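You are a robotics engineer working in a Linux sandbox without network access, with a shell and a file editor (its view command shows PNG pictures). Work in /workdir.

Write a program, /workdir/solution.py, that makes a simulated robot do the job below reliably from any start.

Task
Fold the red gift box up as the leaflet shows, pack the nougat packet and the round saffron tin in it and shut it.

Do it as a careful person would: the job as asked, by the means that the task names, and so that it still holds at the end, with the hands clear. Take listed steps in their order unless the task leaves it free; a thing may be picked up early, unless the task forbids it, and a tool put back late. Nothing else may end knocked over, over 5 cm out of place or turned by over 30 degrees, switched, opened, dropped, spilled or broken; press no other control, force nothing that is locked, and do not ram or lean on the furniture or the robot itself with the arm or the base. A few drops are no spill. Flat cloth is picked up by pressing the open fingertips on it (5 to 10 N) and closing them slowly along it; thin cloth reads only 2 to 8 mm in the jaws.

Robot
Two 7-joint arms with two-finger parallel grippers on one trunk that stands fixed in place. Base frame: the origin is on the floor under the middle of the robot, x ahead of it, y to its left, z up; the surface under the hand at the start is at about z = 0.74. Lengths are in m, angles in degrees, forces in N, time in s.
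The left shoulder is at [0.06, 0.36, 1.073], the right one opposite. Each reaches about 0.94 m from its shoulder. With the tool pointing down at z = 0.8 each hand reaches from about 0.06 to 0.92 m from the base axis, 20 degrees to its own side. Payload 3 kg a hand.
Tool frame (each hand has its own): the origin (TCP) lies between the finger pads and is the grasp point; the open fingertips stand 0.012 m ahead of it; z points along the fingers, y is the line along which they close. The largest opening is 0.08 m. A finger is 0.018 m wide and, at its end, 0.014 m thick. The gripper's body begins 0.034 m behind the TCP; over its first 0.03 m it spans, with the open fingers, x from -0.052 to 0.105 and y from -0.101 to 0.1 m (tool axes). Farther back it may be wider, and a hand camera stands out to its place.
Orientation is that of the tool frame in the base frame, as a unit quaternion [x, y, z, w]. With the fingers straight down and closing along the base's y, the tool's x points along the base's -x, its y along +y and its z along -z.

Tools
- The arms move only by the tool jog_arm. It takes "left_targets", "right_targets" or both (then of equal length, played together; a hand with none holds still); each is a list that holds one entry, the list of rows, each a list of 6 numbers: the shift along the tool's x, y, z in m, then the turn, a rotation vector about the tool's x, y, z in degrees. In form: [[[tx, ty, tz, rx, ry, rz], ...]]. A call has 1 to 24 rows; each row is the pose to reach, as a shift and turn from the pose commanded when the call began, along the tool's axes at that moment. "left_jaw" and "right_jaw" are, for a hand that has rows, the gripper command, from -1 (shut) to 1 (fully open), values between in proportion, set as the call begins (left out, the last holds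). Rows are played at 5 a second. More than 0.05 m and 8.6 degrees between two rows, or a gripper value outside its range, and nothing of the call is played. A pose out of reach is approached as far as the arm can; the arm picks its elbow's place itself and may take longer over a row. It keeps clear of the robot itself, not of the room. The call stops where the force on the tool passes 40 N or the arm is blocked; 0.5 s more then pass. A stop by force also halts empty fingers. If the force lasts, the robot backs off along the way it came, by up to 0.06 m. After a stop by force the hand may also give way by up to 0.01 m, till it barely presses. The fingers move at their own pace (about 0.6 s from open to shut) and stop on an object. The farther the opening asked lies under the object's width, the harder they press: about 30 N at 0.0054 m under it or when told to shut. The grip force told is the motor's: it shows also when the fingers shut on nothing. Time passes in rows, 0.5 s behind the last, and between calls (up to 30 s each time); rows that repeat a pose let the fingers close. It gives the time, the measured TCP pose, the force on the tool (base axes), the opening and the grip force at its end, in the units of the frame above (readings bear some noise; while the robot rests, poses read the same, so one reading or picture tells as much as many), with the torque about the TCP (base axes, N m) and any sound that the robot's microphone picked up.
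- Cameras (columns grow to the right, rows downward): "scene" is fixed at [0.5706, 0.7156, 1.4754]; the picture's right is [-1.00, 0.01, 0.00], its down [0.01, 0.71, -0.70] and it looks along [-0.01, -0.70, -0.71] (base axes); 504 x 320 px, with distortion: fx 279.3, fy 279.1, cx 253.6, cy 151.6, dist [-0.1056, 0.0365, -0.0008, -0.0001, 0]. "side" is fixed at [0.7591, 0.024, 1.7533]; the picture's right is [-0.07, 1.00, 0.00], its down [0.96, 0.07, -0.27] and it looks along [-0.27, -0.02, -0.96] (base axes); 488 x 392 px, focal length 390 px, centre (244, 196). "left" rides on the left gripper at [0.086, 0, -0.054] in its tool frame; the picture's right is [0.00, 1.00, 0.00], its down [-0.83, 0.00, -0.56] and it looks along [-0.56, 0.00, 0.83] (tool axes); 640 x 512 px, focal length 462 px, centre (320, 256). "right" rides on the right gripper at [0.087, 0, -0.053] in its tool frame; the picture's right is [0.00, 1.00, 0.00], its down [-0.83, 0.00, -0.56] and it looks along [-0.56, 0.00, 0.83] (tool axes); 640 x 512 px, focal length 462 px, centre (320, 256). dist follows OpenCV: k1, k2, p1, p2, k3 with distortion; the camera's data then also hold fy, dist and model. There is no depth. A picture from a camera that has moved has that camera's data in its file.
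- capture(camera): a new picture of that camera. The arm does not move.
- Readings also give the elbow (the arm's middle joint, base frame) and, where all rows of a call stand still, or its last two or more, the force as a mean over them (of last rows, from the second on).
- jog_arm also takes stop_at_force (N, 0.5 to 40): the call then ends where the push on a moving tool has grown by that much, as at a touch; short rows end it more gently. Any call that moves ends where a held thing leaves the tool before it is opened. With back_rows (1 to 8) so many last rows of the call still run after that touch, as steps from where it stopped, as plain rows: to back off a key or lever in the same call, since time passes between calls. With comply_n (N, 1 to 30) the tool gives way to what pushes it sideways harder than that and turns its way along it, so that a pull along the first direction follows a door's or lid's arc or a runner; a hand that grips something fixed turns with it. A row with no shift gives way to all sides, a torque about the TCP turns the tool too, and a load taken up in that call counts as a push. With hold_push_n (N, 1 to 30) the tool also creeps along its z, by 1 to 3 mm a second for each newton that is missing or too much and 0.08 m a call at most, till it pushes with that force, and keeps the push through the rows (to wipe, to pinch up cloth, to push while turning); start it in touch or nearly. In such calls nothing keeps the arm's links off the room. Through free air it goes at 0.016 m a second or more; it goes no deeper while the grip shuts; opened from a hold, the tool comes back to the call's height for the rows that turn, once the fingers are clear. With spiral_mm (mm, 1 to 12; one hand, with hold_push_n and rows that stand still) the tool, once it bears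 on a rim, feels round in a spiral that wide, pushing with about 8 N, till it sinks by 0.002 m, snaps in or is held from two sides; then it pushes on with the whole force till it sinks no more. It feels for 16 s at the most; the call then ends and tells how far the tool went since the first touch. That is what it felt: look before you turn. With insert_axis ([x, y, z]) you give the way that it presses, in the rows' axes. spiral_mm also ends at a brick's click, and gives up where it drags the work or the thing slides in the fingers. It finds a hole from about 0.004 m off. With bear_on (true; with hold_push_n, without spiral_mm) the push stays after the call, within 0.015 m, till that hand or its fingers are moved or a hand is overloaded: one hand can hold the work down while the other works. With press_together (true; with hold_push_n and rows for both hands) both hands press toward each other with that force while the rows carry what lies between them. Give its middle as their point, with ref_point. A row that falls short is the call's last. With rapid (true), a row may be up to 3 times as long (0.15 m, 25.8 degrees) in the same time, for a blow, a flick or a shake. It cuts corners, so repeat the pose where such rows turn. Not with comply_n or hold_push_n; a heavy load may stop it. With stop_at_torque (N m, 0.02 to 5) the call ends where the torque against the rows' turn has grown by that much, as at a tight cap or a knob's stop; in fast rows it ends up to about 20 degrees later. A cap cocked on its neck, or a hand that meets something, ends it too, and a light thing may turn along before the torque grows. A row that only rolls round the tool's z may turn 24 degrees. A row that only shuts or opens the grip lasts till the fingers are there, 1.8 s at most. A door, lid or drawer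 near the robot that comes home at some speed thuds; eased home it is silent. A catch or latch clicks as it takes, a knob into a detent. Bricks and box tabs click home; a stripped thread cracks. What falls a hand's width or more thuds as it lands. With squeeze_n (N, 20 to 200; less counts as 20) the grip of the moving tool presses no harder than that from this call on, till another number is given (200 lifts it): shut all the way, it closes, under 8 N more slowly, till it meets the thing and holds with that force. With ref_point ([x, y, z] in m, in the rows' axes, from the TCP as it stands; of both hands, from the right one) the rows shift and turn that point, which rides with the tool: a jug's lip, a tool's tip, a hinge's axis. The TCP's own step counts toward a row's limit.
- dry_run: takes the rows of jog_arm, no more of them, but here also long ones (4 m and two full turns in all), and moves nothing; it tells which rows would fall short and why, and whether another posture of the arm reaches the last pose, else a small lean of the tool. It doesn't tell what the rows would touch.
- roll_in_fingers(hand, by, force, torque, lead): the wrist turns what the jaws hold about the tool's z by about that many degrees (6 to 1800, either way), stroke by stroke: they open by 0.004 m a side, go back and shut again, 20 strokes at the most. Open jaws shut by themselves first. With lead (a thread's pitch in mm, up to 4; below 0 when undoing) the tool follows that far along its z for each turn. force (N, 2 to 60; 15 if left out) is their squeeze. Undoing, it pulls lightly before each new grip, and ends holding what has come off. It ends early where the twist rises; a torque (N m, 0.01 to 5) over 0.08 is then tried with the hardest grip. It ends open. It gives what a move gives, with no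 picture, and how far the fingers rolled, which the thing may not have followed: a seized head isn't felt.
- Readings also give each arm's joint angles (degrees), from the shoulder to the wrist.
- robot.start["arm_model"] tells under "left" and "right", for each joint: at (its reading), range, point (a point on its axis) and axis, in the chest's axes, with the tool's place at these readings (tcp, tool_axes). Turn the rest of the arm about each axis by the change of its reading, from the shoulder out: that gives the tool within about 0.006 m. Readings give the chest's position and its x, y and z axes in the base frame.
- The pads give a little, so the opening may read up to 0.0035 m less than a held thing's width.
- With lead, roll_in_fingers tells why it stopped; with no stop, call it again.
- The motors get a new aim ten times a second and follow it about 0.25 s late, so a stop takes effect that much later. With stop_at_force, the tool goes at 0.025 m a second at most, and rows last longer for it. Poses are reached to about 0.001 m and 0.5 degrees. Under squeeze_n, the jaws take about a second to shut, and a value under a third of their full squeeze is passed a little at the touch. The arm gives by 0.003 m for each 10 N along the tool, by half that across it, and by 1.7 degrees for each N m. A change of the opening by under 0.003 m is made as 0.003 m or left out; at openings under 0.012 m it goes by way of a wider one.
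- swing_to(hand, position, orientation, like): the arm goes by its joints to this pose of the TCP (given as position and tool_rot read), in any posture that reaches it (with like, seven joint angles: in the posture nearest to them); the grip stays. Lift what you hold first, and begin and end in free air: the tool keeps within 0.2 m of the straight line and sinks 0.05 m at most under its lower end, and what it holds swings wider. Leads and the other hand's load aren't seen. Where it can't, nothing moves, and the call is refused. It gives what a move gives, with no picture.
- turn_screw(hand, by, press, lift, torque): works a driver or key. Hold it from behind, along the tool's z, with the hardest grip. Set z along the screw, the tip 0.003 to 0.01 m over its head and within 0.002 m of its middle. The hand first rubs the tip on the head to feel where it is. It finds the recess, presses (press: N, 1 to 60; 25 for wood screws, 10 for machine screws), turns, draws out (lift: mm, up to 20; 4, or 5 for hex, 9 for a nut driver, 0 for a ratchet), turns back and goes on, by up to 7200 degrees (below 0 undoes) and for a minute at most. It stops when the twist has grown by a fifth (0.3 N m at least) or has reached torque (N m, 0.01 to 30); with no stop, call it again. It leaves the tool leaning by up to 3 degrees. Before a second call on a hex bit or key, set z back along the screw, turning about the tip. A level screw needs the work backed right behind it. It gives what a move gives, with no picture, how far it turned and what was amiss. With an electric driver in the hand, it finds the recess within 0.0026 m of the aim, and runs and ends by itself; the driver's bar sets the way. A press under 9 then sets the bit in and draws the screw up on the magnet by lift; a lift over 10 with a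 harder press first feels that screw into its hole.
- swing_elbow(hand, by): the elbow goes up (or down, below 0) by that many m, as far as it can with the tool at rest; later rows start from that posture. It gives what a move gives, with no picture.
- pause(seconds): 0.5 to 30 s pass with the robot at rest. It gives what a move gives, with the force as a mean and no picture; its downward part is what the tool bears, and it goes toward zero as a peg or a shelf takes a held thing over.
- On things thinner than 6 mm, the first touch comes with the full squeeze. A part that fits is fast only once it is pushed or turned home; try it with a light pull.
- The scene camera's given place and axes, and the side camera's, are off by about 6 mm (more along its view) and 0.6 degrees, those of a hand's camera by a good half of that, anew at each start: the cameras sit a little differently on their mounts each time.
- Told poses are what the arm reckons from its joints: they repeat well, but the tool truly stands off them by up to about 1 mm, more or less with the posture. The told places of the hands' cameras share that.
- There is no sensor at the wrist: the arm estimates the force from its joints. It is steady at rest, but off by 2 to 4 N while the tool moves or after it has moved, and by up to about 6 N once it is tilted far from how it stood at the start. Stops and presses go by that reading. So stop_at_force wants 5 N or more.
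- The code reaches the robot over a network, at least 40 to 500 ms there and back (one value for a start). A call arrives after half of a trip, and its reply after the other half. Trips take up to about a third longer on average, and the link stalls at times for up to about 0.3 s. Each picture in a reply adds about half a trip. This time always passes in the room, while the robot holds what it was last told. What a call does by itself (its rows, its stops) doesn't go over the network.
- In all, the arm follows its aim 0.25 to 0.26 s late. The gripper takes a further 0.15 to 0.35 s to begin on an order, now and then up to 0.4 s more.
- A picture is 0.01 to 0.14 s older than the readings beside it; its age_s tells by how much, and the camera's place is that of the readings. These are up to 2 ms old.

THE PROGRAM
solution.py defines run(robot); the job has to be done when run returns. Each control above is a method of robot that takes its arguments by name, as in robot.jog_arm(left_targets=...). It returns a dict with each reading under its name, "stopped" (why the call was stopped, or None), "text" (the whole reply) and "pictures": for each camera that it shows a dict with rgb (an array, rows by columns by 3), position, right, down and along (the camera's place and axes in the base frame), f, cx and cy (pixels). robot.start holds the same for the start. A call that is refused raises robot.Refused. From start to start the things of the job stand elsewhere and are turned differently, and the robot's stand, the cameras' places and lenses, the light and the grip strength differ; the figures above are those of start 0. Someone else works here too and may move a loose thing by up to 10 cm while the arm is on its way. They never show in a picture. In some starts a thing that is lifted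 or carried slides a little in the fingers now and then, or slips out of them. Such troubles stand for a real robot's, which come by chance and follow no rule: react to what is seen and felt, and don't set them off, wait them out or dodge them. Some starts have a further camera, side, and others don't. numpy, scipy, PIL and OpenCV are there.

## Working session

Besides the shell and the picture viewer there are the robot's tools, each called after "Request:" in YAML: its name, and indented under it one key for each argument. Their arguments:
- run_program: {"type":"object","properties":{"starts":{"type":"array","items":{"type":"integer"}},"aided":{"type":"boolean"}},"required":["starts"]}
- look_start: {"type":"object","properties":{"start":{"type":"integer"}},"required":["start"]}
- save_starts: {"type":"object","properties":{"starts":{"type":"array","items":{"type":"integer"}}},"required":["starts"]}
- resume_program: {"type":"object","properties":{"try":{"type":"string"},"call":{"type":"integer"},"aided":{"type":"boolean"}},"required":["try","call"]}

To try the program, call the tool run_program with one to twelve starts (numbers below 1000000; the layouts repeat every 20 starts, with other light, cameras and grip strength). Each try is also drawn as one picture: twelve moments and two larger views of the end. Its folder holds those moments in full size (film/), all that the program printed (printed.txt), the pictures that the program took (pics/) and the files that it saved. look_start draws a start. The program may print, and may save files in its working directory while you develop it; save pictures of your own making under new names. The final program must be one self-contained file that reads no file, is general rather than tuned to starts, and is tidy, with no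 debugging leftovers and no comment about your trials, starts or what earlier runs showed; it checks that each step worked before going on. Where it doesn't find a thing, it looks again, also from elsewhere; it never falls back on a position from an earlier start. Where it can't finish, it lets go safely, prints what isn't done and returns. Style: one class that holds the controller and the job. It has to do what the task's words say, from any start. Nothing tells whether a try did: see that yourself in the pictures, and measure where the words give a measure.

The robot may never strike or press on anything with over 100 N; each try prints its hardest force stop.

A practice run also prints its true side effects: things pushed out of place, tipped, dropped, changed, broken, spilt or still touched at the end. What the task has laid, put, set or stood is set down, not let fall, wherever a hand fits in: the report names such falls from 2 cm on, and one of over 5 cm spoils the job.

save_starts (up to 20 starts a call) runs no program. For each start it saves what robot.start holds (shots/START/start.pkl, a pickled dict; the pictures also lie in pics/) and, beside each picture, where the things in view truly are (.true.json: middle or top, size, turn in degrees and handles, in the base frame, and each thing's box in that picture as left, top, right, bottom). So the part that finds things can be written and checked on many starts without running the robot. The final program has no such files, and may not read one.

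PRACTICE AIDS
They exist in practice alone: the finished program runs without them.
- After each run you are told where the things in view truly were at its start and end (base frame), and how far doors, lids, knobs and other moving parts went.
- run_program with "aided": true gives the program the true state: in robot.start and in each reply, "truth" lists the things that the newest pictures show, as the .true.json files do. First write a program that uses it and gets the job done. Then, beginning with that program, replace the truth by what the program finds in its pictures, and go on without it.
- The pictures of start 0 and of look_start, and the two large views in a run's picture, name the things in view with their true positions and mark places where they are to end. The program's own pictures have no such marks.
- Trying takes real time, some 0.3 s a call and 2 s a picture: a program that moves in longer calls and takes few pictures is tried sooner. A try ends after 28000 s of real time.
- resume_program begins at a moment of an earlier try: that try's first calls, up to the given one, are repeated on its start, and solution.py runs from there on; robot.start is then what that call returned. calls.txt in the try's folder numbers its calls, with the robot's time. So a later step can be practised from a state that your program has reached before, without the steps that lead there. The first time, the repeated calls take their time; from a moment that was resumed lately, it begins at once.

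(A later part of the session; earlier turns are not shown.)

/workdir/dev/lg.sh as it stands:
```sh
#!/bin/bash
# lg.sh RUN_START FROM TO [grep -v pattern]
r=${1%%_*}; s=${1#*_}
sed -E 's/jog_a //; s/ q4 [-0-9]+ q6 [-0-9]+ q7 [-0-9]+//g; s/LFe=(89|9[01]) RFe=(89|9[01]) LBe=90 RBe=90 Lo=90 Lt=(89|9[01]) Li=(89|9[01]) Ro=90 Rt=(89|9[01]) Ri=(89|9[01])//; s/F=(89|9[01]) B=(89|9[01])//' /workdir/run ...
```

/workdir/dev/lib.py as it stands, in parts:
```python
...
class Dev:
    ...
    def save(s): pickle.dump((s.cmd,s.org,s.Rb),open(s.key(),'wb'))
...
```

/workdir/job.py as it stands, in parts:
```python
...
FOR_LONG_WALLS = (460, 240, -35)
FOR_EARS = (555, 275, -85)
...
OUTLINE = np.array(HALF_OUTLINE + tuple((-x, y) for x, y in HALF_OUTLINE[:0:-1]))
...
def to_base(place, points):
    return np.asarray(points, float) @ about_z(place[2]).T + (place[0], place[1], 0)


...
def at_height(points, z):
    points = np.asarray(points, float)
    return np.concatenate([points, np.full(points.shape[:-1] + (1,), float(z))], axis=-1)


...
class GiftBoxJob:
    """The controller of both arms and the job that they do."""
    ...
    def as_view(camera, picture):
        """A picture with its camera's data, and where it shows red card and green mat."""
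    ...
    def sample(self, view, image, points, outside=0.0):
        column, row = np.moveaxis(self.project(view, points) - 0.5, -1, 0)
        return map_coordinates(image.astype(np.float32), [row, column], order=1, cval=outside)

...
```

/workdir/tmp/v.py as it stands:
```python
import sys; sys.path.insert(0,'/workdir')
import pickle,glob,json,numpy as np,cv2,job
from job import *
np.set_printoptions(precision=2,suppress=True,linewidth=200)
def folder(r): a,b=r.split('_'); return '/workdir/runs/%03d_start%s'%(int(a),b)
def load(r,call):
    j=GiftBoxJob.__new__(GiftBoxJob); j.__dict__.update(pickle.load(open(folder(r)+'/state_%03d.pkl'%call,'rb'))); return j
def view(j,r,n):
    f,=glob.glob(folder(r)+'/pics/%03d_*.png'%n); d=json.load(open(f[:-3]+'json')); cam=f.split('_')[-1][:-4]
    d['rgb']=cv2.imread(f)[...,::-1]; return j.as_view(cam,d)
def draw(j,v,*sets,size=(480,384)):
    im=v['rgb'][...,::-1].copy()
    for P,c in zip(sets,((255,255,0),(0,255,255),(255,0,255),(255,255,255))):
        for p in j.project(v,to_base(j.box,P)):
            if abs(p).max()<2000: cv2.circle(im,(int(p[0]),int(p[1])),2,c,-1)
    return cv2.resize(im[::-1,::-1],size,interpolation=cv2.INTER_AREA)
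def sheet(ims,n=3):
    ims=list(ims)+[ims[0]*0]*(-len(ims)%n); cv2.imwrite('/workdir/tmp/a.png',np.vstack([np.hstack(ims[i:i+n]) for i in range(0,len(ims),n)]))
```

```bash
cd /workdir; W=200 dev/lg.sh 98_9 0 240 'captu|pause|hover|look|locate_blank:.* (left|right)$|survey_blank:[0-9]+ (left|right)$' | head -90; cat runs/098_start9/printed.txt | head -20; ls shots | head -30; python - <<'E'
import json,glob
for s in range(20):
    for f in glob.glob('/workdir/shots/%d/pics/*scene.true.json'%s)+glob.glob('/workdir/shots/start%d/pics/*scene.true.json'%s):
        t=json.load(open(f)); t=t if isinstance(t,list) else t.get('things',t)
        print(s,[(x['name'][:8],[round(c*1000) for c in x.get('centre',x.get('top'))],x.get('yaw'),x.get('size')) for x in t if 'leaf' in x['name'] or x['name']=='red gift box'])
E
```

```text
#21 drag_blank:536 l p[-134 129 52] F[0 0 0] w0 r p[134 130 52] F[0 0 1] w0 [+0 -1 +0]
#25 drag_blank:536 l p[-134 128 17] F[0 0 1] w0 r p[134 129 19] F[0 0 1] w0 [+1 -0 +0]
#26 feel_mat:286 l p[-134 129 12] F[0 -2 7] w0
#27 feel_mat:286 r p[134 130 12] F[1 0 4] w0
#28 drag_blank:540 l p[-134 129 12] F[-1 0 2] w0 r p[134 130 12] F[0 0 0] w0
#29 drag_blank:541 l p[-177 83 12] F[1 0 0] w0 r p[60 177 13] F[0 1 1] w0 [-9 +12 +21]
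#30 drag_blank:541 l p[-180 76 13] F[1 -1 0] w0 r p[53 178 12] F[1 0 1] w0 [-9 +11 +23]
#31 feel_mat:286 l p[-126 129 12] F[0 -1 2] w0 [+4 +1 -1]
#32 feel_mat:286 r p[127 130 12] F[2 -1 2] w0 [+4 +1 +0]
#33 drag_blank:540 l p[-126 129 12] F[0 -1 1] w0 r p[127 130 12] F[1 -1 1] w0
#34 drag_blank:541 l p[-159 101 13] F[1 0 0] w0 r p[90 153 12] F[-1 -1 2] w0 [-2 +4 +11]
#35 drag_blank:543 l p[-127 130 172] F[2 0 0] w0 r p[127 130 172] F[0 0 1] w0 [+6 +2 -0]
#56 drag_blank:536 l p[-94 252 74] F[0 -1 -1] w0 r p[155 -79 70] F[1 2 0] w0 >> stopped in row 6 (left hand): the force on the tool passed its limit at 40 N (the readings are from after the stop); the
#57 drag_blank:543 l p[-94 251 236] F[-1 1 0] w0 r p[155 -80 231] F[0 1 1] w0
#78 drag_blank:536 l p[-92 251 69] F[1 1 -1] w0 r p[155 -82 68] F[0 2 0] w0 >> stopped in row 6 (left hand): the force on the tool passed its limit at 40 N (the readings are from after the stop); the 
#79 drag_blank:543 l p[-92 250 229] F[-1 1 -2] w0 r p[154 -81 228] F[0 1 2] w0
#100 drag_blank:536 l p[-93 251 64] F[0 0 0] w0 r p[154 -80 61] F[0 1 1] w0 >> stopped in row 6 (left hand): the force on the tool passed its limit at 40 N (the readings are from after the stop); the 
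#101 drag_blank:543 l p[-93 252 223] F[0 0 -1] w0 r p[154 -80 222] F[0 1 1] w0
#122 drag_blank:536 l p[-93 250 64] F[0 0 -1] w0 r p[154 -82 64] F[0 1 0] w0 >> stopped in row 6 (left hand): the force on the tool passed its limit at 40 N (the readings are from after the stop); the
#123 drag_blank:543 l p[-94 250 224] F[-1 0 0] w0 r p[154 -81 223] F[1 1 0] w0
#144 drag_blank:536 l p[-93 249 52] F[-2 0 1] w0 r p[155 -81 51] F[0 0 1] w0
#148 drag_blank:536 l p[-93 250 23] F[0 -2 0] w0 r p[155 -81 19] F[0 1 1] w0 >> stopped in row 2 (left hand): the force on the tool passed its limit at 40 N (the readings are from after the stop); the
#149 drag_blank:543 l p[-93 249 182] F[-1 1 0] w0 r p[155 -81 179] F[0 1 1] w0
#170 drag_blank:536 l p[-94 249 52] F[1 -1 0] w0 r p[154 -82 52] F[1 1 1] w0 [-0 -1 -1]
#174 drag_blank:536 l p[-93 250 18] F[0 -1 1] w0 r p[154 -82 18] F[1 0 1] w0 [-0 -1 -0]
#175 feel_mat:286 l p[-93 250 12] F[0 -2 5] w0
#176 feel_mat:286 r p[154 -81 12] F[2 -1 6] w0
#177 drag_blank:540 l p[-93 250 13] F[0 0 0] w0 r p[154 -81 12] F[0 0 2] w0
#178 drag_blank:541 l p[-154 209 12] F[-1 0 1] w0 r p[177 -5 12] F[0 1 0] w0 [+14 +19 +17]
#179 drag_blank:541 l p[-160 202 12] F[-2 0 -1] w0 r p[182 5 12] F[0 1 2] w0 [+19 +21 +20]
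#180 feel_mat:286 l p[-86 244 12] F[-1 0 1] w0 [+4 +6 -4]
#181 feel_mat:286 r p[148 -74 12] F[1 0 6] w0
#182 drag_blank:540 l p[-86 243 12] F[-1 0 -1] w0 r p[148 -74 12] F[0 1 2] w0
#183 drag_blank:541 l p[-118 205 13] F[0 1 0] w0 r p[188 -42 13] F[-1 0 2] w0 [+31 -1 +11]
#184 drag_blank:543 l p[-87 243 172] F[-1 0 -1] w0 r p[147 -74 173] F[1 0 2] w0 [+5 +6 -4]
#205 drag_blank:536 l p[-93 250 51] F[0 0 0] w0 r p[154 -81 51] F[1 0 0] w0 [-0 -0 +0]
#209 drag_blank:536 l p[-93 250 18] F[1 0 0] w0 r p[154 -81 17] F[0 1 0] w0 [-0 -1 +0]
#210 feel_mat:286 l p[-93 250 12] F[-1 -1 5] w0
#211 feel_mat:286 r p[154 -82 12] F[0 -1 5] w0
#212 drag_blank:540 l p[-93 250 12] F[0 1 0] w0 r p[154 -82 12] F[0 0 4] w0
#213 drag_blank:541 l p[-109 229 13] F[0 0 0] w0 r p[147 -71 12] F[-1 0 2] w0 [-1 -1 +0]
#214 drag_blank:543 l p[-87 243 173] F[-1 1 -1] w0 r p[148 -74 172] F[1 1 0] w0 [+5 +6 -4]
#231 swing swing:257 l p[0 64 211] F[-2 0 0] w0 [-1 -0 -0]
#232 swing swing:257 r p[27 -140 212] F[2 2 1] w0
#233 hold_base:592 l p[0 40 23] F[0 -1 1] w60
#234 press:276 l p[0 39 17] F[-4 -1 14] w60
#235 press:276 l p[0 39 16] F[-6 -2 23] w60
#236 pin_blank:562 r p[27 -139 162] F[0 1 0] w0 [+0 +0 -0]
#240 feel_edge:663 r p[27 -142 18] F[1 1 1] w0 [+0 -0 +0]

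STOP 56 ['drag_blank:536', 'fetch_blank:578'] stopped in row 6 (left hand): the force on the tool passed its limit at 40 N (the readings
STOP 78 ['drag_blank:536', 'fetch_blank:578'] stopped in row 6 (left hand): the force on the tool passed its limit at 40 N (the readings
STOP 100 ['drag_blank:536', 'fetch_blank:578'] stopped in row 6 (left hand): the force on the tool passed its limit at 40 N (the readings
STOP 122 ['drag_blank:536', 'fetch_blank:578'] stopped in row 6 (left hand): the force on the tool passed its limit at 40 N (the readings
STOP 148 ['drag_blank:536', 'fetch_blank:578'] stopped in row 2 (left hand): the force on the tool passed its limit at 40 N (the readings
STOP 468 ['click_tabs:873', 'fold_side_wall:908', 'fold_right_wall:926'] stopped in row 3 (right hand): the force on the tool passed its limit at 40 N (the reading
== 596 t1144 end [+2 -1 -0] F=89 B=91 lid=91 tuck=88 LFe=90 RFe=90 LBe=90 RBe=90 Lo=90 Lt=94 Li=86 Ro=90 Rt=88 Ri=91 Lw=95 Rw=95 nou[-27   4  12] rou[32 -1 11] 
0
1
10
11
12
13
14
15
16
17
18
19
2
3
4
5
6
7
8
9
0 [('red gift', [552, 146, 741], -9.0, [0.171, 0.112, 0.002])]
1 [('red gift', [554, 267, 741], -104.0, [0.171, 0.112, 0.002])]
2 [('red gift', [480, 201, 741], 26.0, [0.171, 0.112, 0.002])]
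3 [('red gift', [462, 219, 741], -78.0, [0.171, 0.112, 0.002])]
4 [('red gift', [469, 129, 741], -33.0, [0.171, 0.112, 0.002])]
5 [('red gift', [458, 129, 741], -120.0, [0.171, 0.112, 0.002]), ('gift box', [881, 85, 873], -101.0, [0.42, 0.193, 0.265])]
6 [('red gift', [495, 100, 741], -81.0, [0.171, 0.112, 0.002]), ('gift box', [913, 98, 873], -77.0, [0.42, 0.193, 0.265])]
7 [('red gift', [511, 160, 741], -30.0, [0.171, 0.112, 0.002])]
8 [('red gift', [465, 233, 741], -112.0, [0.171, 0.112, 0.002])]
9 [('red gift', [414, 266, 741], -109.0, [0.171, 0.112, 0.002])]
10 [('red gift', [566, 224, 741], -49.0, [0.171, 0.112, 0.002])]
11 [('red gift', [454, 89, 741], -99.0, [0.171, 0.112, 0.002]), ('gift box', [886, 37, 873], -77.0, [0.42, 0.193, 0.265])]
12 [('red gift', [533, 158, 741], -37.0, [0.171, 0.112, 0.002])]
13 [('red gift', [472, 203, 741], -7.0, [0.171, 0.112, 0.002])]
14 [('red gift', [456, 185, 741], -59.0, [0.171, 0.112, 0.002])]
15 [('red gift', [440, 193, 741], -81.0, [0.171, 0.112, 0.002])]
16 [('red gift', [565, 160, 741], -143.0, [0.171, 0.112, 0.002])]
17 [('red gift', [436, 295, 741], -136.0, [0.171, 0.112, 0.002])]
18 [('red gift', [486, 177, 741], -86.0, [0.171, 0.112, 0.002])]
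19 [('red gift', [524, 275, 741], 10.0, [0.171, 0.112, 0.002])]
```

```bash
cd /workdir; grep -A1 -E '^#(5[0-7]|14[0-9]|17[0-9]) jog' runs/098_start9/log.txt | cut -c1-260; grep -h STOP runs/09[78]_start*/printed.txt | grep drag; for f in runs/09[5678]_start*/log.txt; do grep -B1 'passed its limit' $f | grep drag_blank | sed "s|^|${f:5:11} |" | cut -c1-170; done
```

```text
#52 jog_a hover:458 | l p[-94 250 152] F[ 1 -2  1] w0 q4 119 q6 40 q7 -79 | r p[155 -81 152] F[0 0 1] w0 q4 122 q6 40 q7 -44
      [+0 -1 -1] 
--
#56 jog_a drag_blank:536 | l p[-94 252  74] F[ 0 -1 -1] w0 q4 119 q6 30 q7 -78 | r p[155 -79  70] F[1 2 0] w0 q4 120 q6 31 q7 -40
   >> stopped in row 6 (left hand): the force on the tool passed its limit at 40 N (the readings are from after the stop); the commanded pose is now the measured one
--
#57 jog_a drag_blank:543 | l p[-94 251 236] F[-1  1  0] w0 q4 117 q6 49 q7 -80 | r p[155 -80 231] F[0 1 1] w0 q4 119 q6 49 q7 -47
#58 pause locate_blank:469
--
#140 jog_a hover:458 | l p[-93 249 152] F[0 0 0] w0 q4 116 q6 49 q7 -106 | r p[155 -81 152] F[1 1 2] w0 q4 121 q6 40 q7 -45
      [-0 -1 -1] 
--
#144 jog_a drag_blank:536 | l p[-93 249  52] F[-2  0  1] w0 q4 114 q6 43 q7 -114 | r p[155 -81  51] F[0 0 1] w0 q4 120 q6 30 q7 -42
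#145 pause confirm_blank:477
--
#148 jog_a drag_blank:536 | l p[-93 250  23] F[ 0 -2  0] w0 q4 113 q6 42 q7 -116 | r p[155 -81  19] F[0 1 1] w0 q4 119 q6 26 q7 -40
   >> stopped in row 2 (left hand): the force on the tool passed its limit at 40 N (the readings are from after the stop); the commanded pose is now the measured one
--
#149 jog_a drag_blank:543 | l p[-93 249 182] F[-1  1  0] w0 q4 116 q6 54 q7 -108 | r p[155 -81 179] F[0 1 1] w0 q4 121 q6 43 q7 -46
#150 pause locate_blank:469
--
#170 jog_a drag_blank:536 | l p[-94 249  52] F[ 1 -1  0] w0 q4 114 q6 45 q7 -115 | r p[154 -82  52] F[1 1 1] w0 q4 120 q6 29 q7 -42
      [-0 -1 -1] 
--
#174 jog_a drag_blank:536 | l p[-93 250  18] F[ 0 -1  1] w0 q4 112 q6 42 q7 -117 | r p[154 -82  18] F[1 0 1] w0 q4 119 q6 26 q7 -41
      [-0 -1 -0] 
#175 jog_a feel_mat:286 | l p[-93 250  12] F[ 0 -2  5] w0 q4 112 q6 42 q7 -118
#176 jog_a feel_mat:286 | r p[154 -81  12] F[ 2 -1  6] w0 q4 118 q6 26 q7 -41
#177 jog_a drag_blank:540 | l p[-93 250  13] F[0 0 0] w0 q4 112 q6 42 q7 -117 | r p[154 -81  12] F[0 0 2] w0 q4 118 q6 26 q7 -41
#178 jog_a drag_blank:541 | l p[-154  209   12] F[-1  0  1] w0 q4 121 q6 40 q7 -107 | r p[177  -5  12] F[0 1 0] w0 q4 107 q6 32 q7 -65
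      [+14 +19 +17] 
#179 jog_a drag_blank:541 | l p[-160  202   12] F[-2  0 -1] w0 q4 122 q6 40 q7 -105 | r p[182   5  12] F[0 1 2] w0 q4 105 q6 33 q7 -69
      [+19 +21 +20] 
STOP 29 ['drag_blank:539', 'fetch_blank:562'] stopped in row 10 (left hand): the force on the tool passed its limit at 40 N (the reading
STOP 25 ['drag_blank:533', 'fetch_blank:562'] stopped in row 1 (left hand): the force on the tool passed its limit at 40 N (the readings
STOP 29 ['drag_blank:539', 'fetch_blank:562'] stopped in row 6 (left hand): the force on the tool passed its limit at 40 N (the readings
STOP 56 ['feel_mat:286', 'drag_blank:537', 'fetch_blank:562'] stopped in row 7 (left hand): the force on the tool passed its limit at 40 N (the readings
STOP 94 ['drag_blank:539', 'fetch_blank:562'] stopped in row 20 (left hand): the force on the tool passed its limit at 40 N (the reading
STOP 56 ['drag_blank:536', 'fetch_blank:578'] stopped in row 6 (left hand): the force on the tool passed its limit at 40 N (the readings
STOP 78 ['drag_blank:536', 'fetch_blank:578'] stopped in row 6 (left hand): the force on the tool passed its limit at 40 N (the readings
STOP 100 ['drag_blank:536', 'fetch_blank:578'] stopped in row 6 (left hand): the force on the tool passed its limit at 40 N (the readings
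STOP 122 ['drag_blank:536', 'fetch_blank:578'] stopped in row 6 (left hand): the force on the tool passed its limit at 40 N (the readings
STOP 148 ['drag_blank:536', 'fetch_blank:578'] stopped in row 2 (left hand): the force on the tool passed its limit at 40 N (the readings
096_start11 #29 jog_a drag_blank:540 | l p[-146   72   12] F[ 0 -1  1] w0 q4 133 q6 17 q7 100 | r p[149 -74  12] F[ 1 -1 -2] w0 q4 147 q6 9 q7 -20
096_start2/ #64 jog_a drag_blank:540 | l p[-47 251  12] F[-1  1 -2] w0 q4 158 q6 2 q7 -21 | r p[138 -90  13] F[-1  0  0] w0 q4 76 q6 47 q7 -120
096_start2/ #94 jog_a drag_blank:540 | l p[-27 257  12] F[-3  0  0] w0 q4 149 q6 8 q7 -36 | r p[128 -99  13] F[0 0 1] w0 q4 88 q6 42 q7 -105
097_start13 #29 jog_a drag_blank:539 | l p[-71 254  13] F[1 1 0] w0 q4 154 q6 4 q7 -40 | r p[138 -80  12] F[1 0 0] w0 q4 82 q6 46 q7 -111
097_start15 #25 jog_a drag_blank:533 | l p[-94 250  21] F[-2  2  1] w7 q4 110 q6 31 q7 -70 | r p[155 -82  21] F[-1  0  0] w0 q4 134 q6 19 q7 -36
097_start2/ #29 jog_a drag_blank:539 | l p[ 91 241  12] F[-1  1  1] w0 q4 151 q6 6 q7 5 | r p[-150  -69   13] F[-1  0  0] w0 q4 127 q6 20 q7 35
097_start2/ #94 jog_a drag_blank:539 | l p[-28 261  12] F[-2  0  1] w0 q4 154 q6 5 q7 -31 | r p[ 123 -103   13] F[-1  1 -1] w0 q4 81 q6 45 q7 -115
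098_start9/ #56 jog_a drag_blank:536 | l p[-94 252  74] F[ 0 -1 -1] w0 q4 119 q6 30 q7 -78 | r p[155 -79  70] F[1 2 0] w0 q4 120 q6 31 q7 -40
098_start9/ #78 jog_a drag_blank:536 | l p[-92 251  69] F[ 1  1 -1] w0 q4 117 q6 33 q7 -67 | r p[155 -82  68] F[0 2 0] w0 q4 121 q6 31 q7 -40
098_start9/ #100 jog_a drag_blank:536 | l p[-93 251  64] F[0 0 0] w0 q4 116 q6 37 q7 -55 | r p[154 -80  61] F[0 1 1] w0 q4 120 q6 30 q7 -40
098_start9/ #122 jog_a drag_blank:536 | l p[-93 250  64] F[ 0  0 -1] w0 q4 115 q6 42 q7 -112 | r p[154 -82  64] F[0 1 0] w0 q4 121 q6 30 q7 -41
098_start9/ #148 jog_a drag_blank:536 | l p[-93 250  23] F[ 0 -2  0] w0 q4 113 q6 42 q7 -116 | r p[155 -81  19] F[0 1 1] w0 q4 119 q6 26 q7 -40
```

```bash
cd /workdir; sed -n 50,58p runs/098_start9/calls.txt; ls dev tmp | tr '\n' ' '; cat tmp/g6.py
```

```text
50 79.8 s capture
51 80.4 s capture
52 85.1 s jog_arm
53 86.7 s pause
54 87.1 s capture
55 87.7 s capture
56 90.2 s jog_arm
57 92.2 s jog_arm
58 93.8 s pause
dev: __pycache__ build.py fake.py geom.py h.py kin.py l2.sh lg.sh lib.py ops.py out.sh show.py vis.py  tmp: a.png all_left.png all_right.png all_scene.png all_side.png b.png c2.py c3.py c4.py c5.py cal.py chain.py col.py dry.py dry2.py e1.py ed.py g.py g2.py g3.py g4.py g5.py g6.py g7.py it.py it2.py k1.py map.py o.png outl.py ov.py p.py q1.py st sw.py t.py t1.py t2.py tab.py v.py from v import *
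rng=np.random.default_rng(0)
def sim(box,show):
    j=GiftBoxJob.__new__(GiftBoxJob); j.box=box; o=[]
    for k in range(9):
        off=np.subtract(j.box,FOR_LONG_WALLS)
        if np.hypot(*off[:2])<15 and abs(wrapped(off[2]))<4: break
        cage,pl=j.plan_drag()
        if not pl: o.append('EMPTY'); break
        T=np.array([to_base(p,at_height(cage,0))[:,:2] for p in pl])
        o.append('c%d n%d s%.0f x%.0f rl%.0f'%(CAGES.index(cage),len(pl),max(j.strain(cage,p) for p in pl),T[...,0].max(),np.linalg.norm(T[:,0]-SHOULDER[LEFT],axis=1).min())); j.box=tuple(pl[-1])
    else: o.append('FAIL')
    if show or len(o)>3 or o[-1:] in (['EMPTY'],['FAIL']): print(np.round(box),'%.0f'%to_base(box,at_height(OUTLINE,0))[:,0].max(),' | '.join(o))
for s in range(20):
    x=json.load(open(f'/workdir/shots/{s}/pics/000_scene.true.json')); x=x if isinstance(x,list) else x.get('things',x)
    b=[t for t in x if t['name']=='red gift box']
    if b: sim((b[0]['centre'][0]*1000,b[0]['centre'][1]*1000,b[0]['yaw']),1)
print()
for i in range(60): sim((rng.uniform(410,570),rng.uniform(80,300),rng.uniform(-150,35)),0)
```

```bash
cd /workdir; ls runs/098_start9/film runs/098_start9/pics | head -60 | tr '\n' ' '; grep -v '^STOP' runs/098_start9/printed.txt; python -c "
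from PIL import Image
import glob
f=sorted(glob.glob('runs/098_start9/film/*.png'))
a=[Image.open(x) for x in f[:3]]+[Image.open('runs/098_start9/pics/000_scene.png')]
print([x.size for x in a])
w=Image.new('RGB',(1280,960))
for i,x in enumerate(a): w.paste(x.resize((640,480)),(640*(i%2),480*(i//2)))
w.save('tmp/o.png')"
```

```text
runs/098_start9/film: 00_0s.png 01_46s.png 02_78s.png 03_127s.png 04_190s.png 05_252s.png 06_389s.png 07_513s.png 08_646s.png 09_799s.png 10_940s.png 11_1144s.png  runs/098_start9/pics: 000_left.json 000_left.png 000_right.json 000_right.png 000_scene.json 000_scene.png 000_side.json 000_side.png 002_left.json 002_left.png 003_right.json 003_right.png 004_scene.json 004_scene.png 008_left.json 008_left.png 009_right.json 009_right.png 013_left.json 013_left.png 014_right.json 014_right.png 018_left.json 018_left.png 019_right.json 019_right.png 023_left.json 023_left.png 024_right.json 024_right.png 028_left.json 028_left.png 029_right.json 029_right.png 046_left.json 046_left.png 047_right.json 047_right.png 048_scene.json 048_scene.png 052_left.json 052_left.png 053_right.json 053_right.png 057_left.json == 596 t1144 end [+2 -1 -0] F=89 B=91 lid=91 tuck=88 LFe=90 RFe=90 LBe=90 RBe=90 Lo=90 Lt=94 Li=86 Ro=90 Rt=88 Ri=91 Lw=95 Rw=95 nou[-27   4  12] rou[32 -1 11] 
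[(640, 400), (640, 400), (640, 400), (504, 320)]
```

View /workdir/tmp/o.png

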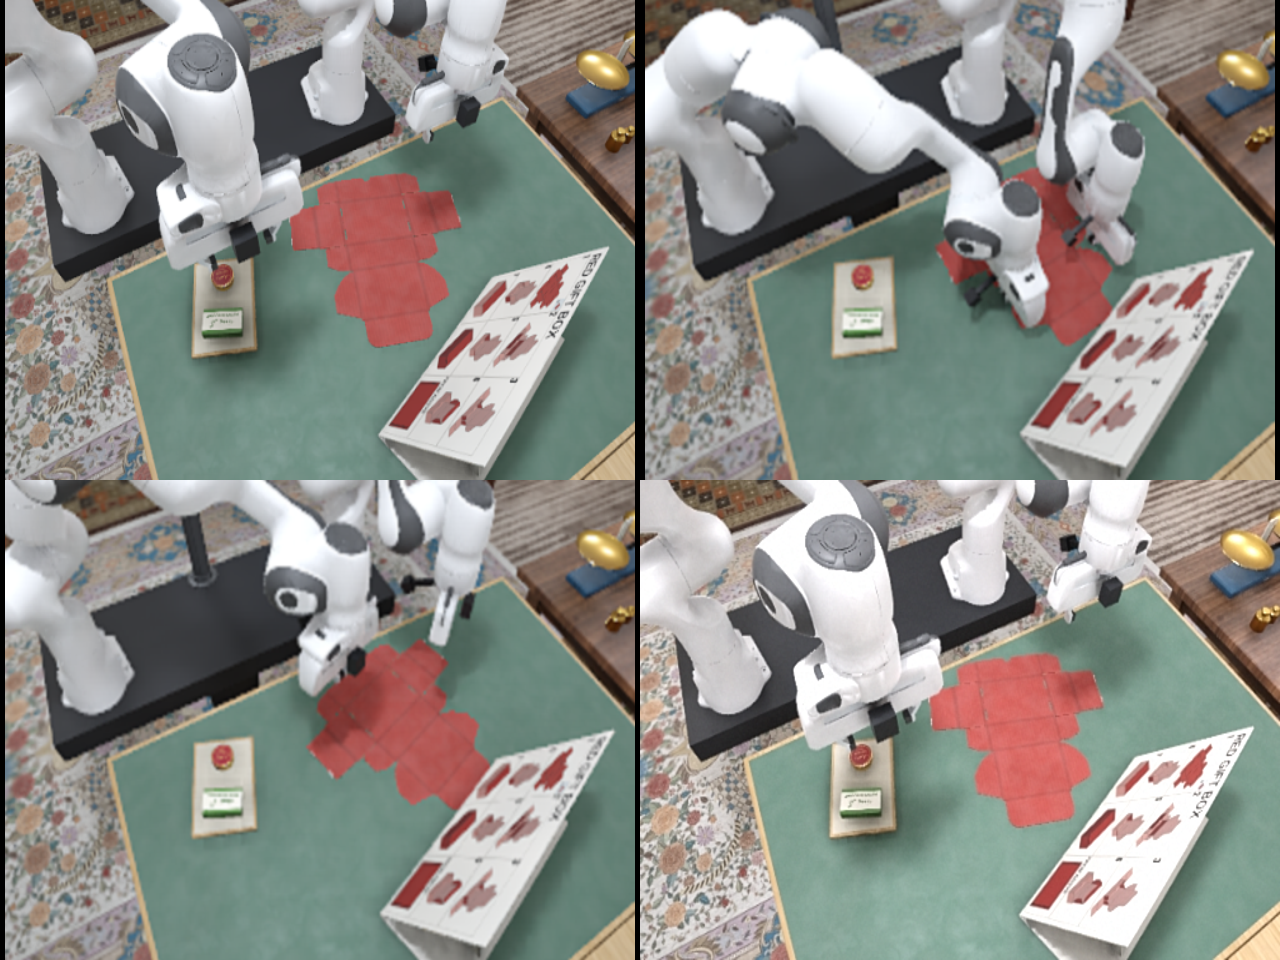

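```bash
cd /workdir; cat tmp/v.py | head -40; cat > tmp/lf.py <<'E'
import json,numpy as np,cv2
from PIL import Image
def plane(c,px,z):
    K=np.array([[c['f'],0,c['cx']],[0,c.get('fy',c['f']),c['cy']],[0,0,1]])
    n=cv2.undistortPoints(np.array(px,float).reshape(-1,1,2),K,np.array(c.get('dist',[0]*5),float)).reshape(-1,2)
    R=np.array([c['right'],c['down'],c['along']]).T; r=np.c_[n,np.ones(len(n))]@R.T; p=np.array(c['position'])
    return (p+r*((0.74+z-p[2])/r[:,2:]))*1000
c=json.load(open('runs/098_start9/pics/000_scene.json')); print(c.keys())
print(plane(c,[(304.8,288),(393.8,184.7)],0).round(), plane(c,[(482,165)],0.265).round())
ims=[Image.open('shots/%d/pics/000_scene.png'%s).resize((378,240)) for s in range(20)]
w=Image.new('RGB',(378*4,240*5))
for i,x in enumerate(ims): w.paste(x,(378*(i%4),240*(i//4)))
w.save('tmp/o.png')
E
python tmp/lf.py
```

```text
import sys; sys.path.insert(0,'/workdir')
import pickle,glob,json,numpy as np,cv2,job
from job import *
np.set_printoptions(precision=2,suppress=True,linewidth=200)
def folder(r): a,b=r.split('_'); return '/workdir/runs/%03d_start%s'%(int(a),b)
def load(r,call):
    j=GiftBoxJob.__new__(GiftBoxJob); j.__dict__.update(pickle.load(open(folder(r)+'/state_%03d.pkl'%call,'rb'))); return j
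def view(j,r,n):
    f,=glob.glob(folder(r)+'/pics/%03d_*.png'%n); d=json.load(open(f[:-3]+'json')); cam=f.split('_')[-1][:-4]
    d['rgb']=cv2.imread(f)[...,::-1]; return j.as_view(cam,d)
def draw(j,v,*sets,size=(480,384)):
    im=v['rgb'][...,::-1].copy()
    for P,c in zip(sets,((255,255,0),(0,255,255),(255,0,255),(255,255,255))):
        for p in j.project(v,to_base(j.box,P)):
            if abs(p).max()<2000: cv2.circle(im,(int(p[0]),int(p[1])),2,c,-1)
    return cv2.resize(im[::-1,::-1],size,interpolation=cv2.INTER_AREA)
def sheet(ims,n=3):
    ims=list(ims)+[ims[0]*0]*(-len(ims)%n); cv2.imwrite('/workdir/tmp/a.png',np.vstack([np.hstack(ims[i:i+n]) for i in range(0,len(ims),n)]))
dict_keys(['position', 'right', 'down', 'along', 'f', 'cx', 'cy', 'fy', 'dist', 'model', 'age_s'])
[[787.  53. 740.]
 [652. 444. 740.]] [[ 793.  475. 1005.]]
```

View /workdir/tmp/o.png

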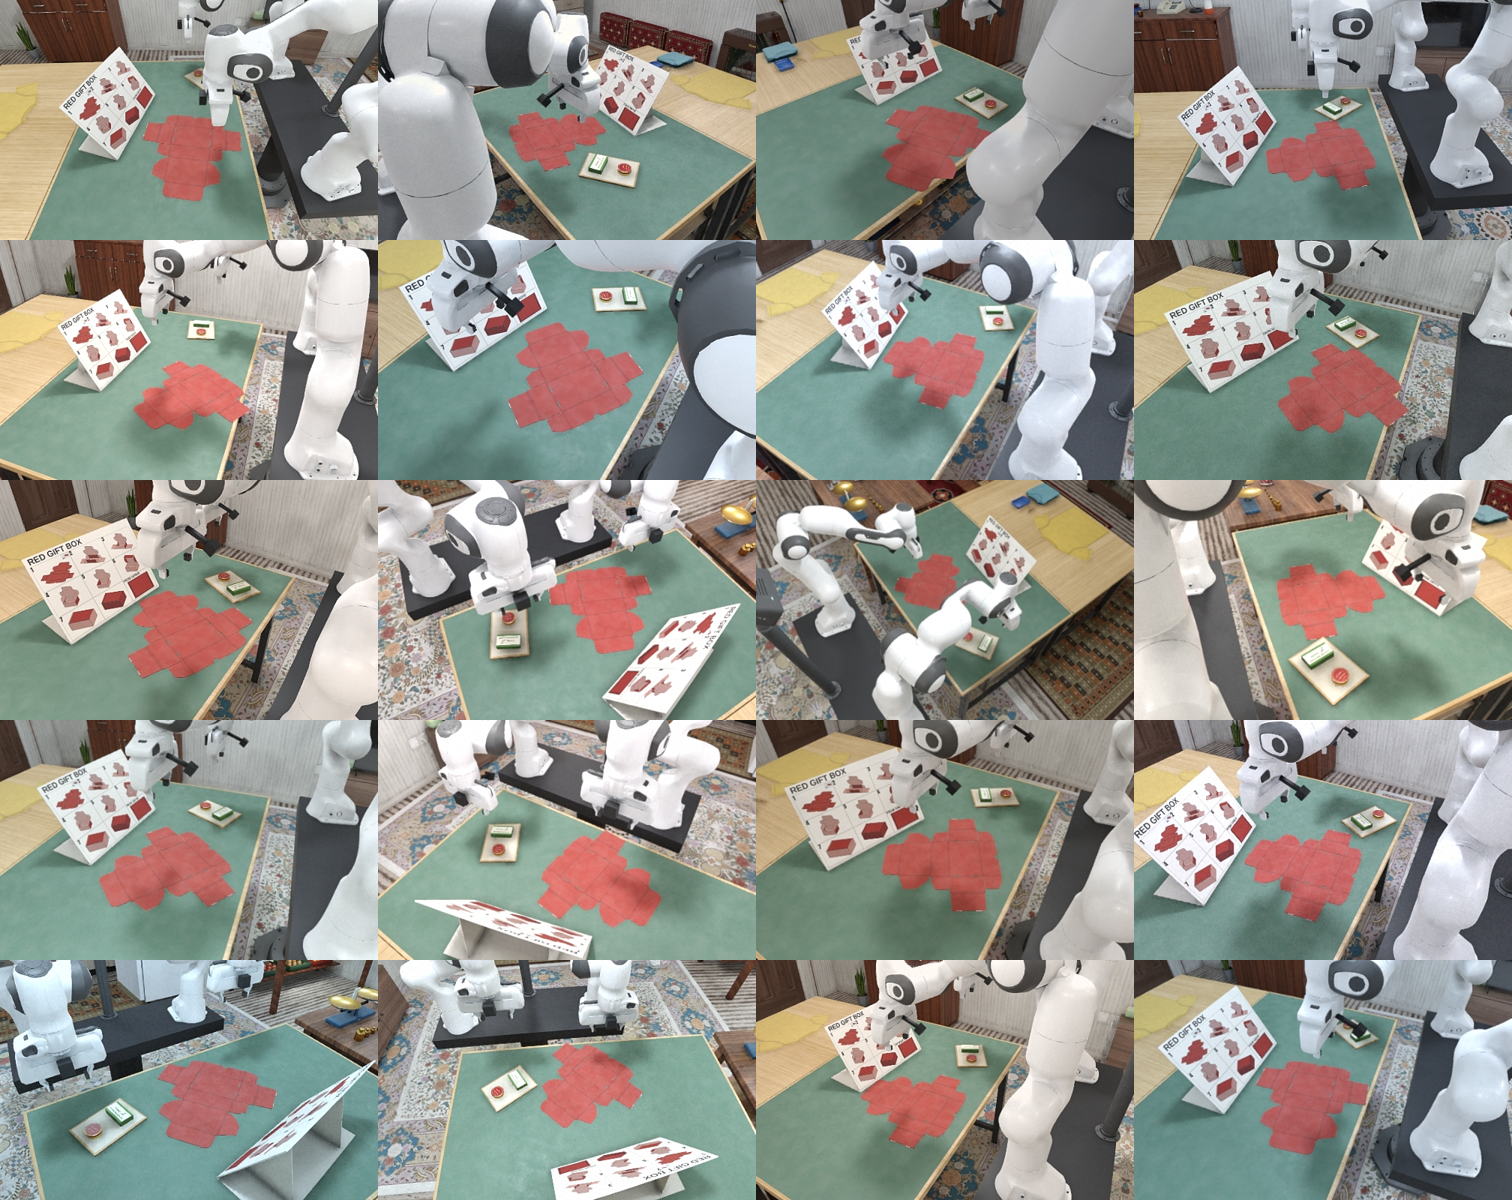

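```bash
cd /workdir; python - <<'E'
import json,glob,numpy as np
for s in range(20):
    o=None
    for f in glob.glob('/workdir/shots/%d/pics/*.true.json'%s):
        t=json.load(open(f)); t=t if isinstance(t,list) else t.get('things',t)
        for x in t:
            if 'leaf' in x['name']: o=x
    if o:
        c=np.array(o['centre'][:2])*1000; a=np.radians(o['yaw']); u=np.array([np.cos(a),np.sin(a)]); n=np.array([u[1],-u[0]]); n*=-np.sign(n[0])
        print(s,c.round(),o['yaw'],[(c+96.5*n+k*210*u).round() for k in(1,-1)])
    else: print(s)
E
ls runs/098_start9/pics/*true* 2>/dev/null | head -3
```

```text
0
1
2
3
4
5 [881.  85.] -101.0 [array([ 746., -103.]), array([826., 310.])]
6 [913.  98.] -77.0 [array([ 866., -128.]), array([772., 281.])]
7
8
9
10
11 [886.  37.] -77.0 [array([ 839., -189.]), array([745., 220.])]
12
13
14
15
16
17
18
19
```

```bash
cd /workdir/tmp; cat > lf.py <<'E'
from v import *
j=GiftBoxJob.__new__(GiftBoxJob); j.mount_error={}
ims=[]
xs=np.arange(950,400,-2.5); ys=np.arange(680,-200,-2.5)
P=at_height(np.stack(np.meshgrid(xs,ys,indexing='ij'),-1),0)
px=lambda p:np.c_[(680-p[:,1])/2.5,(950-p[:,0])/2.5].round().astype(np.int32)
for s in range(20):
    st=pickle.load(open(f'/workdir/shots/{s}/start.pkl','rb')); v=j.as_view('scene',st['pictures']['scene'])
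    im=np.dstack([j.sample(v,v['rgb'][...,c],P) for c in (2,1,0)]).astype(np.uint8).copy()
    cv2.polylines(im,[px(to_base(FOR_LONG_WALLS,at_height(OUTLINE,0)))],True,(0,255,255))
    o=OUTLINE[np.abs(OUTLINE[:,1])<60]
    cv2.polylines(im,[px(to_base(FOR_EARS,at_height(o,0)))],True,(255,255,0))
    for x in(650,700,750): cv2.line(im,(0,int((950-x)/2.5)),(12,int((950-x)/2.5)),(255,0,255))
    cv2.putText(im,str(s),(5,20),0,0.7,(255,0,255),2); ims.append(im)
cv2.imwrite('o.png',np.vstack([np.hstack(ims[i:i+4]) for i in range(0,20,4)]))
E
python lf.py
```

```text
(no output)
```

View /workdir/tmp/o.png

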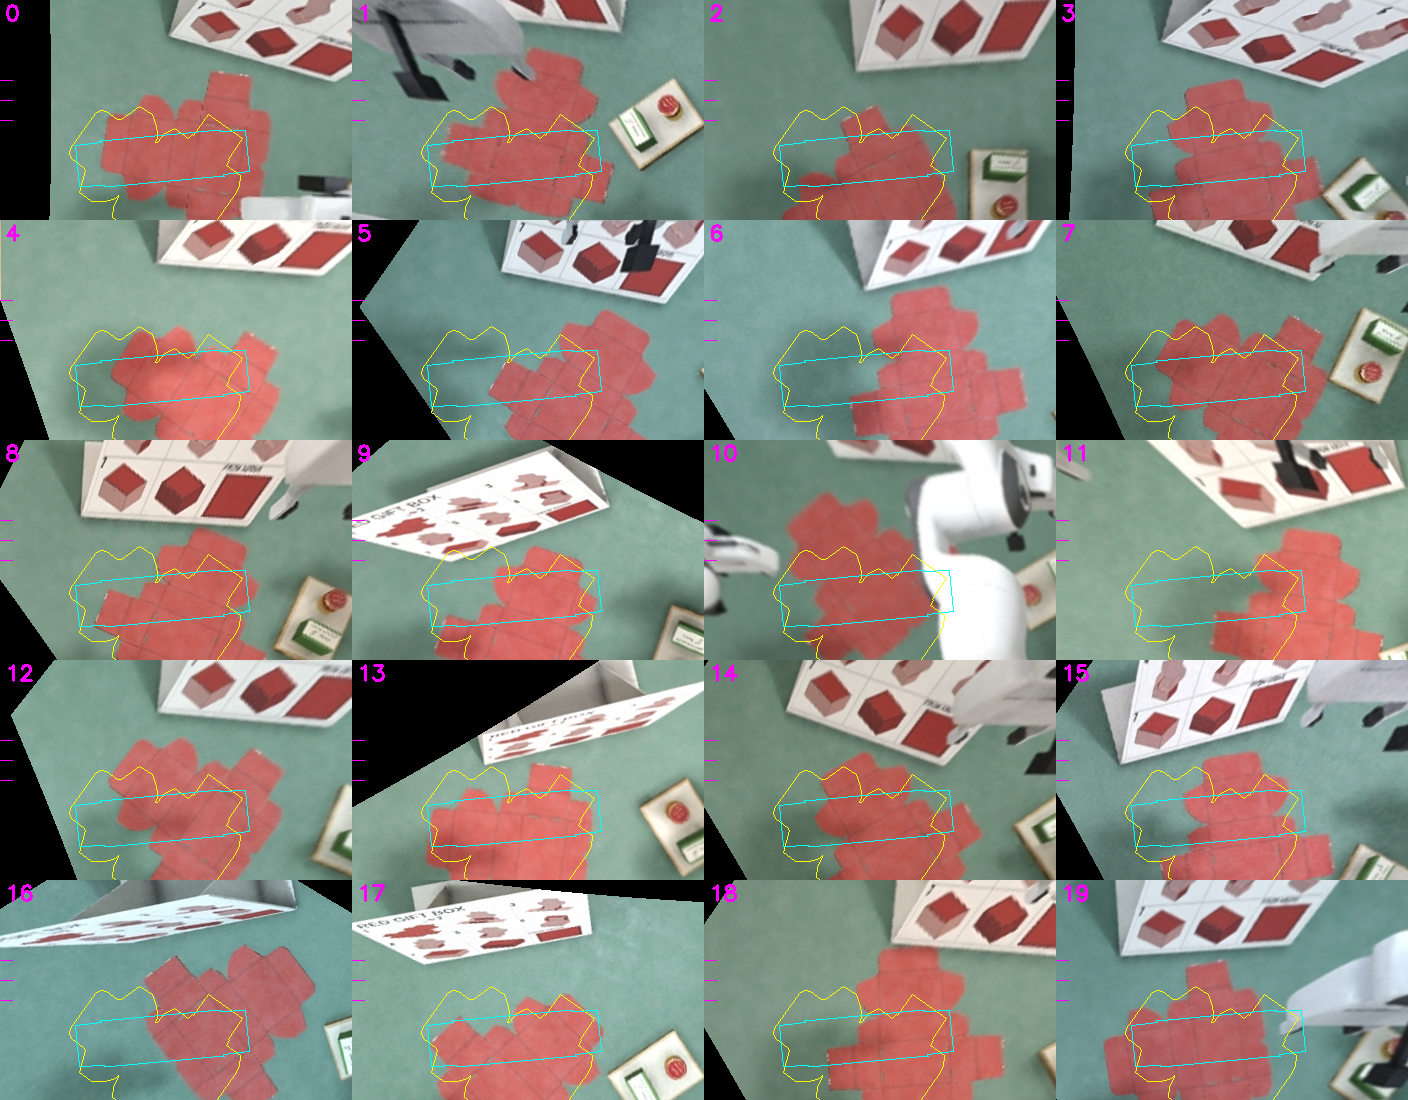

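```bash
cd /workdir; python -c "
from PIL import Image
import glob
f=sorted(glob.glob('runs/098_start9/film/*.png'))
a=[Image.open(f[i]) for i in (0,4,5,6,7,11)]
w=Image.new('RGB',(400*3,340*2))
for i,x in enumerate(a): w.paste(x.crop((240,60,640,400)),(400*(i%3),340*(i//3)))
w.save('tmp/o.png')"
```

```text
(no output)
```

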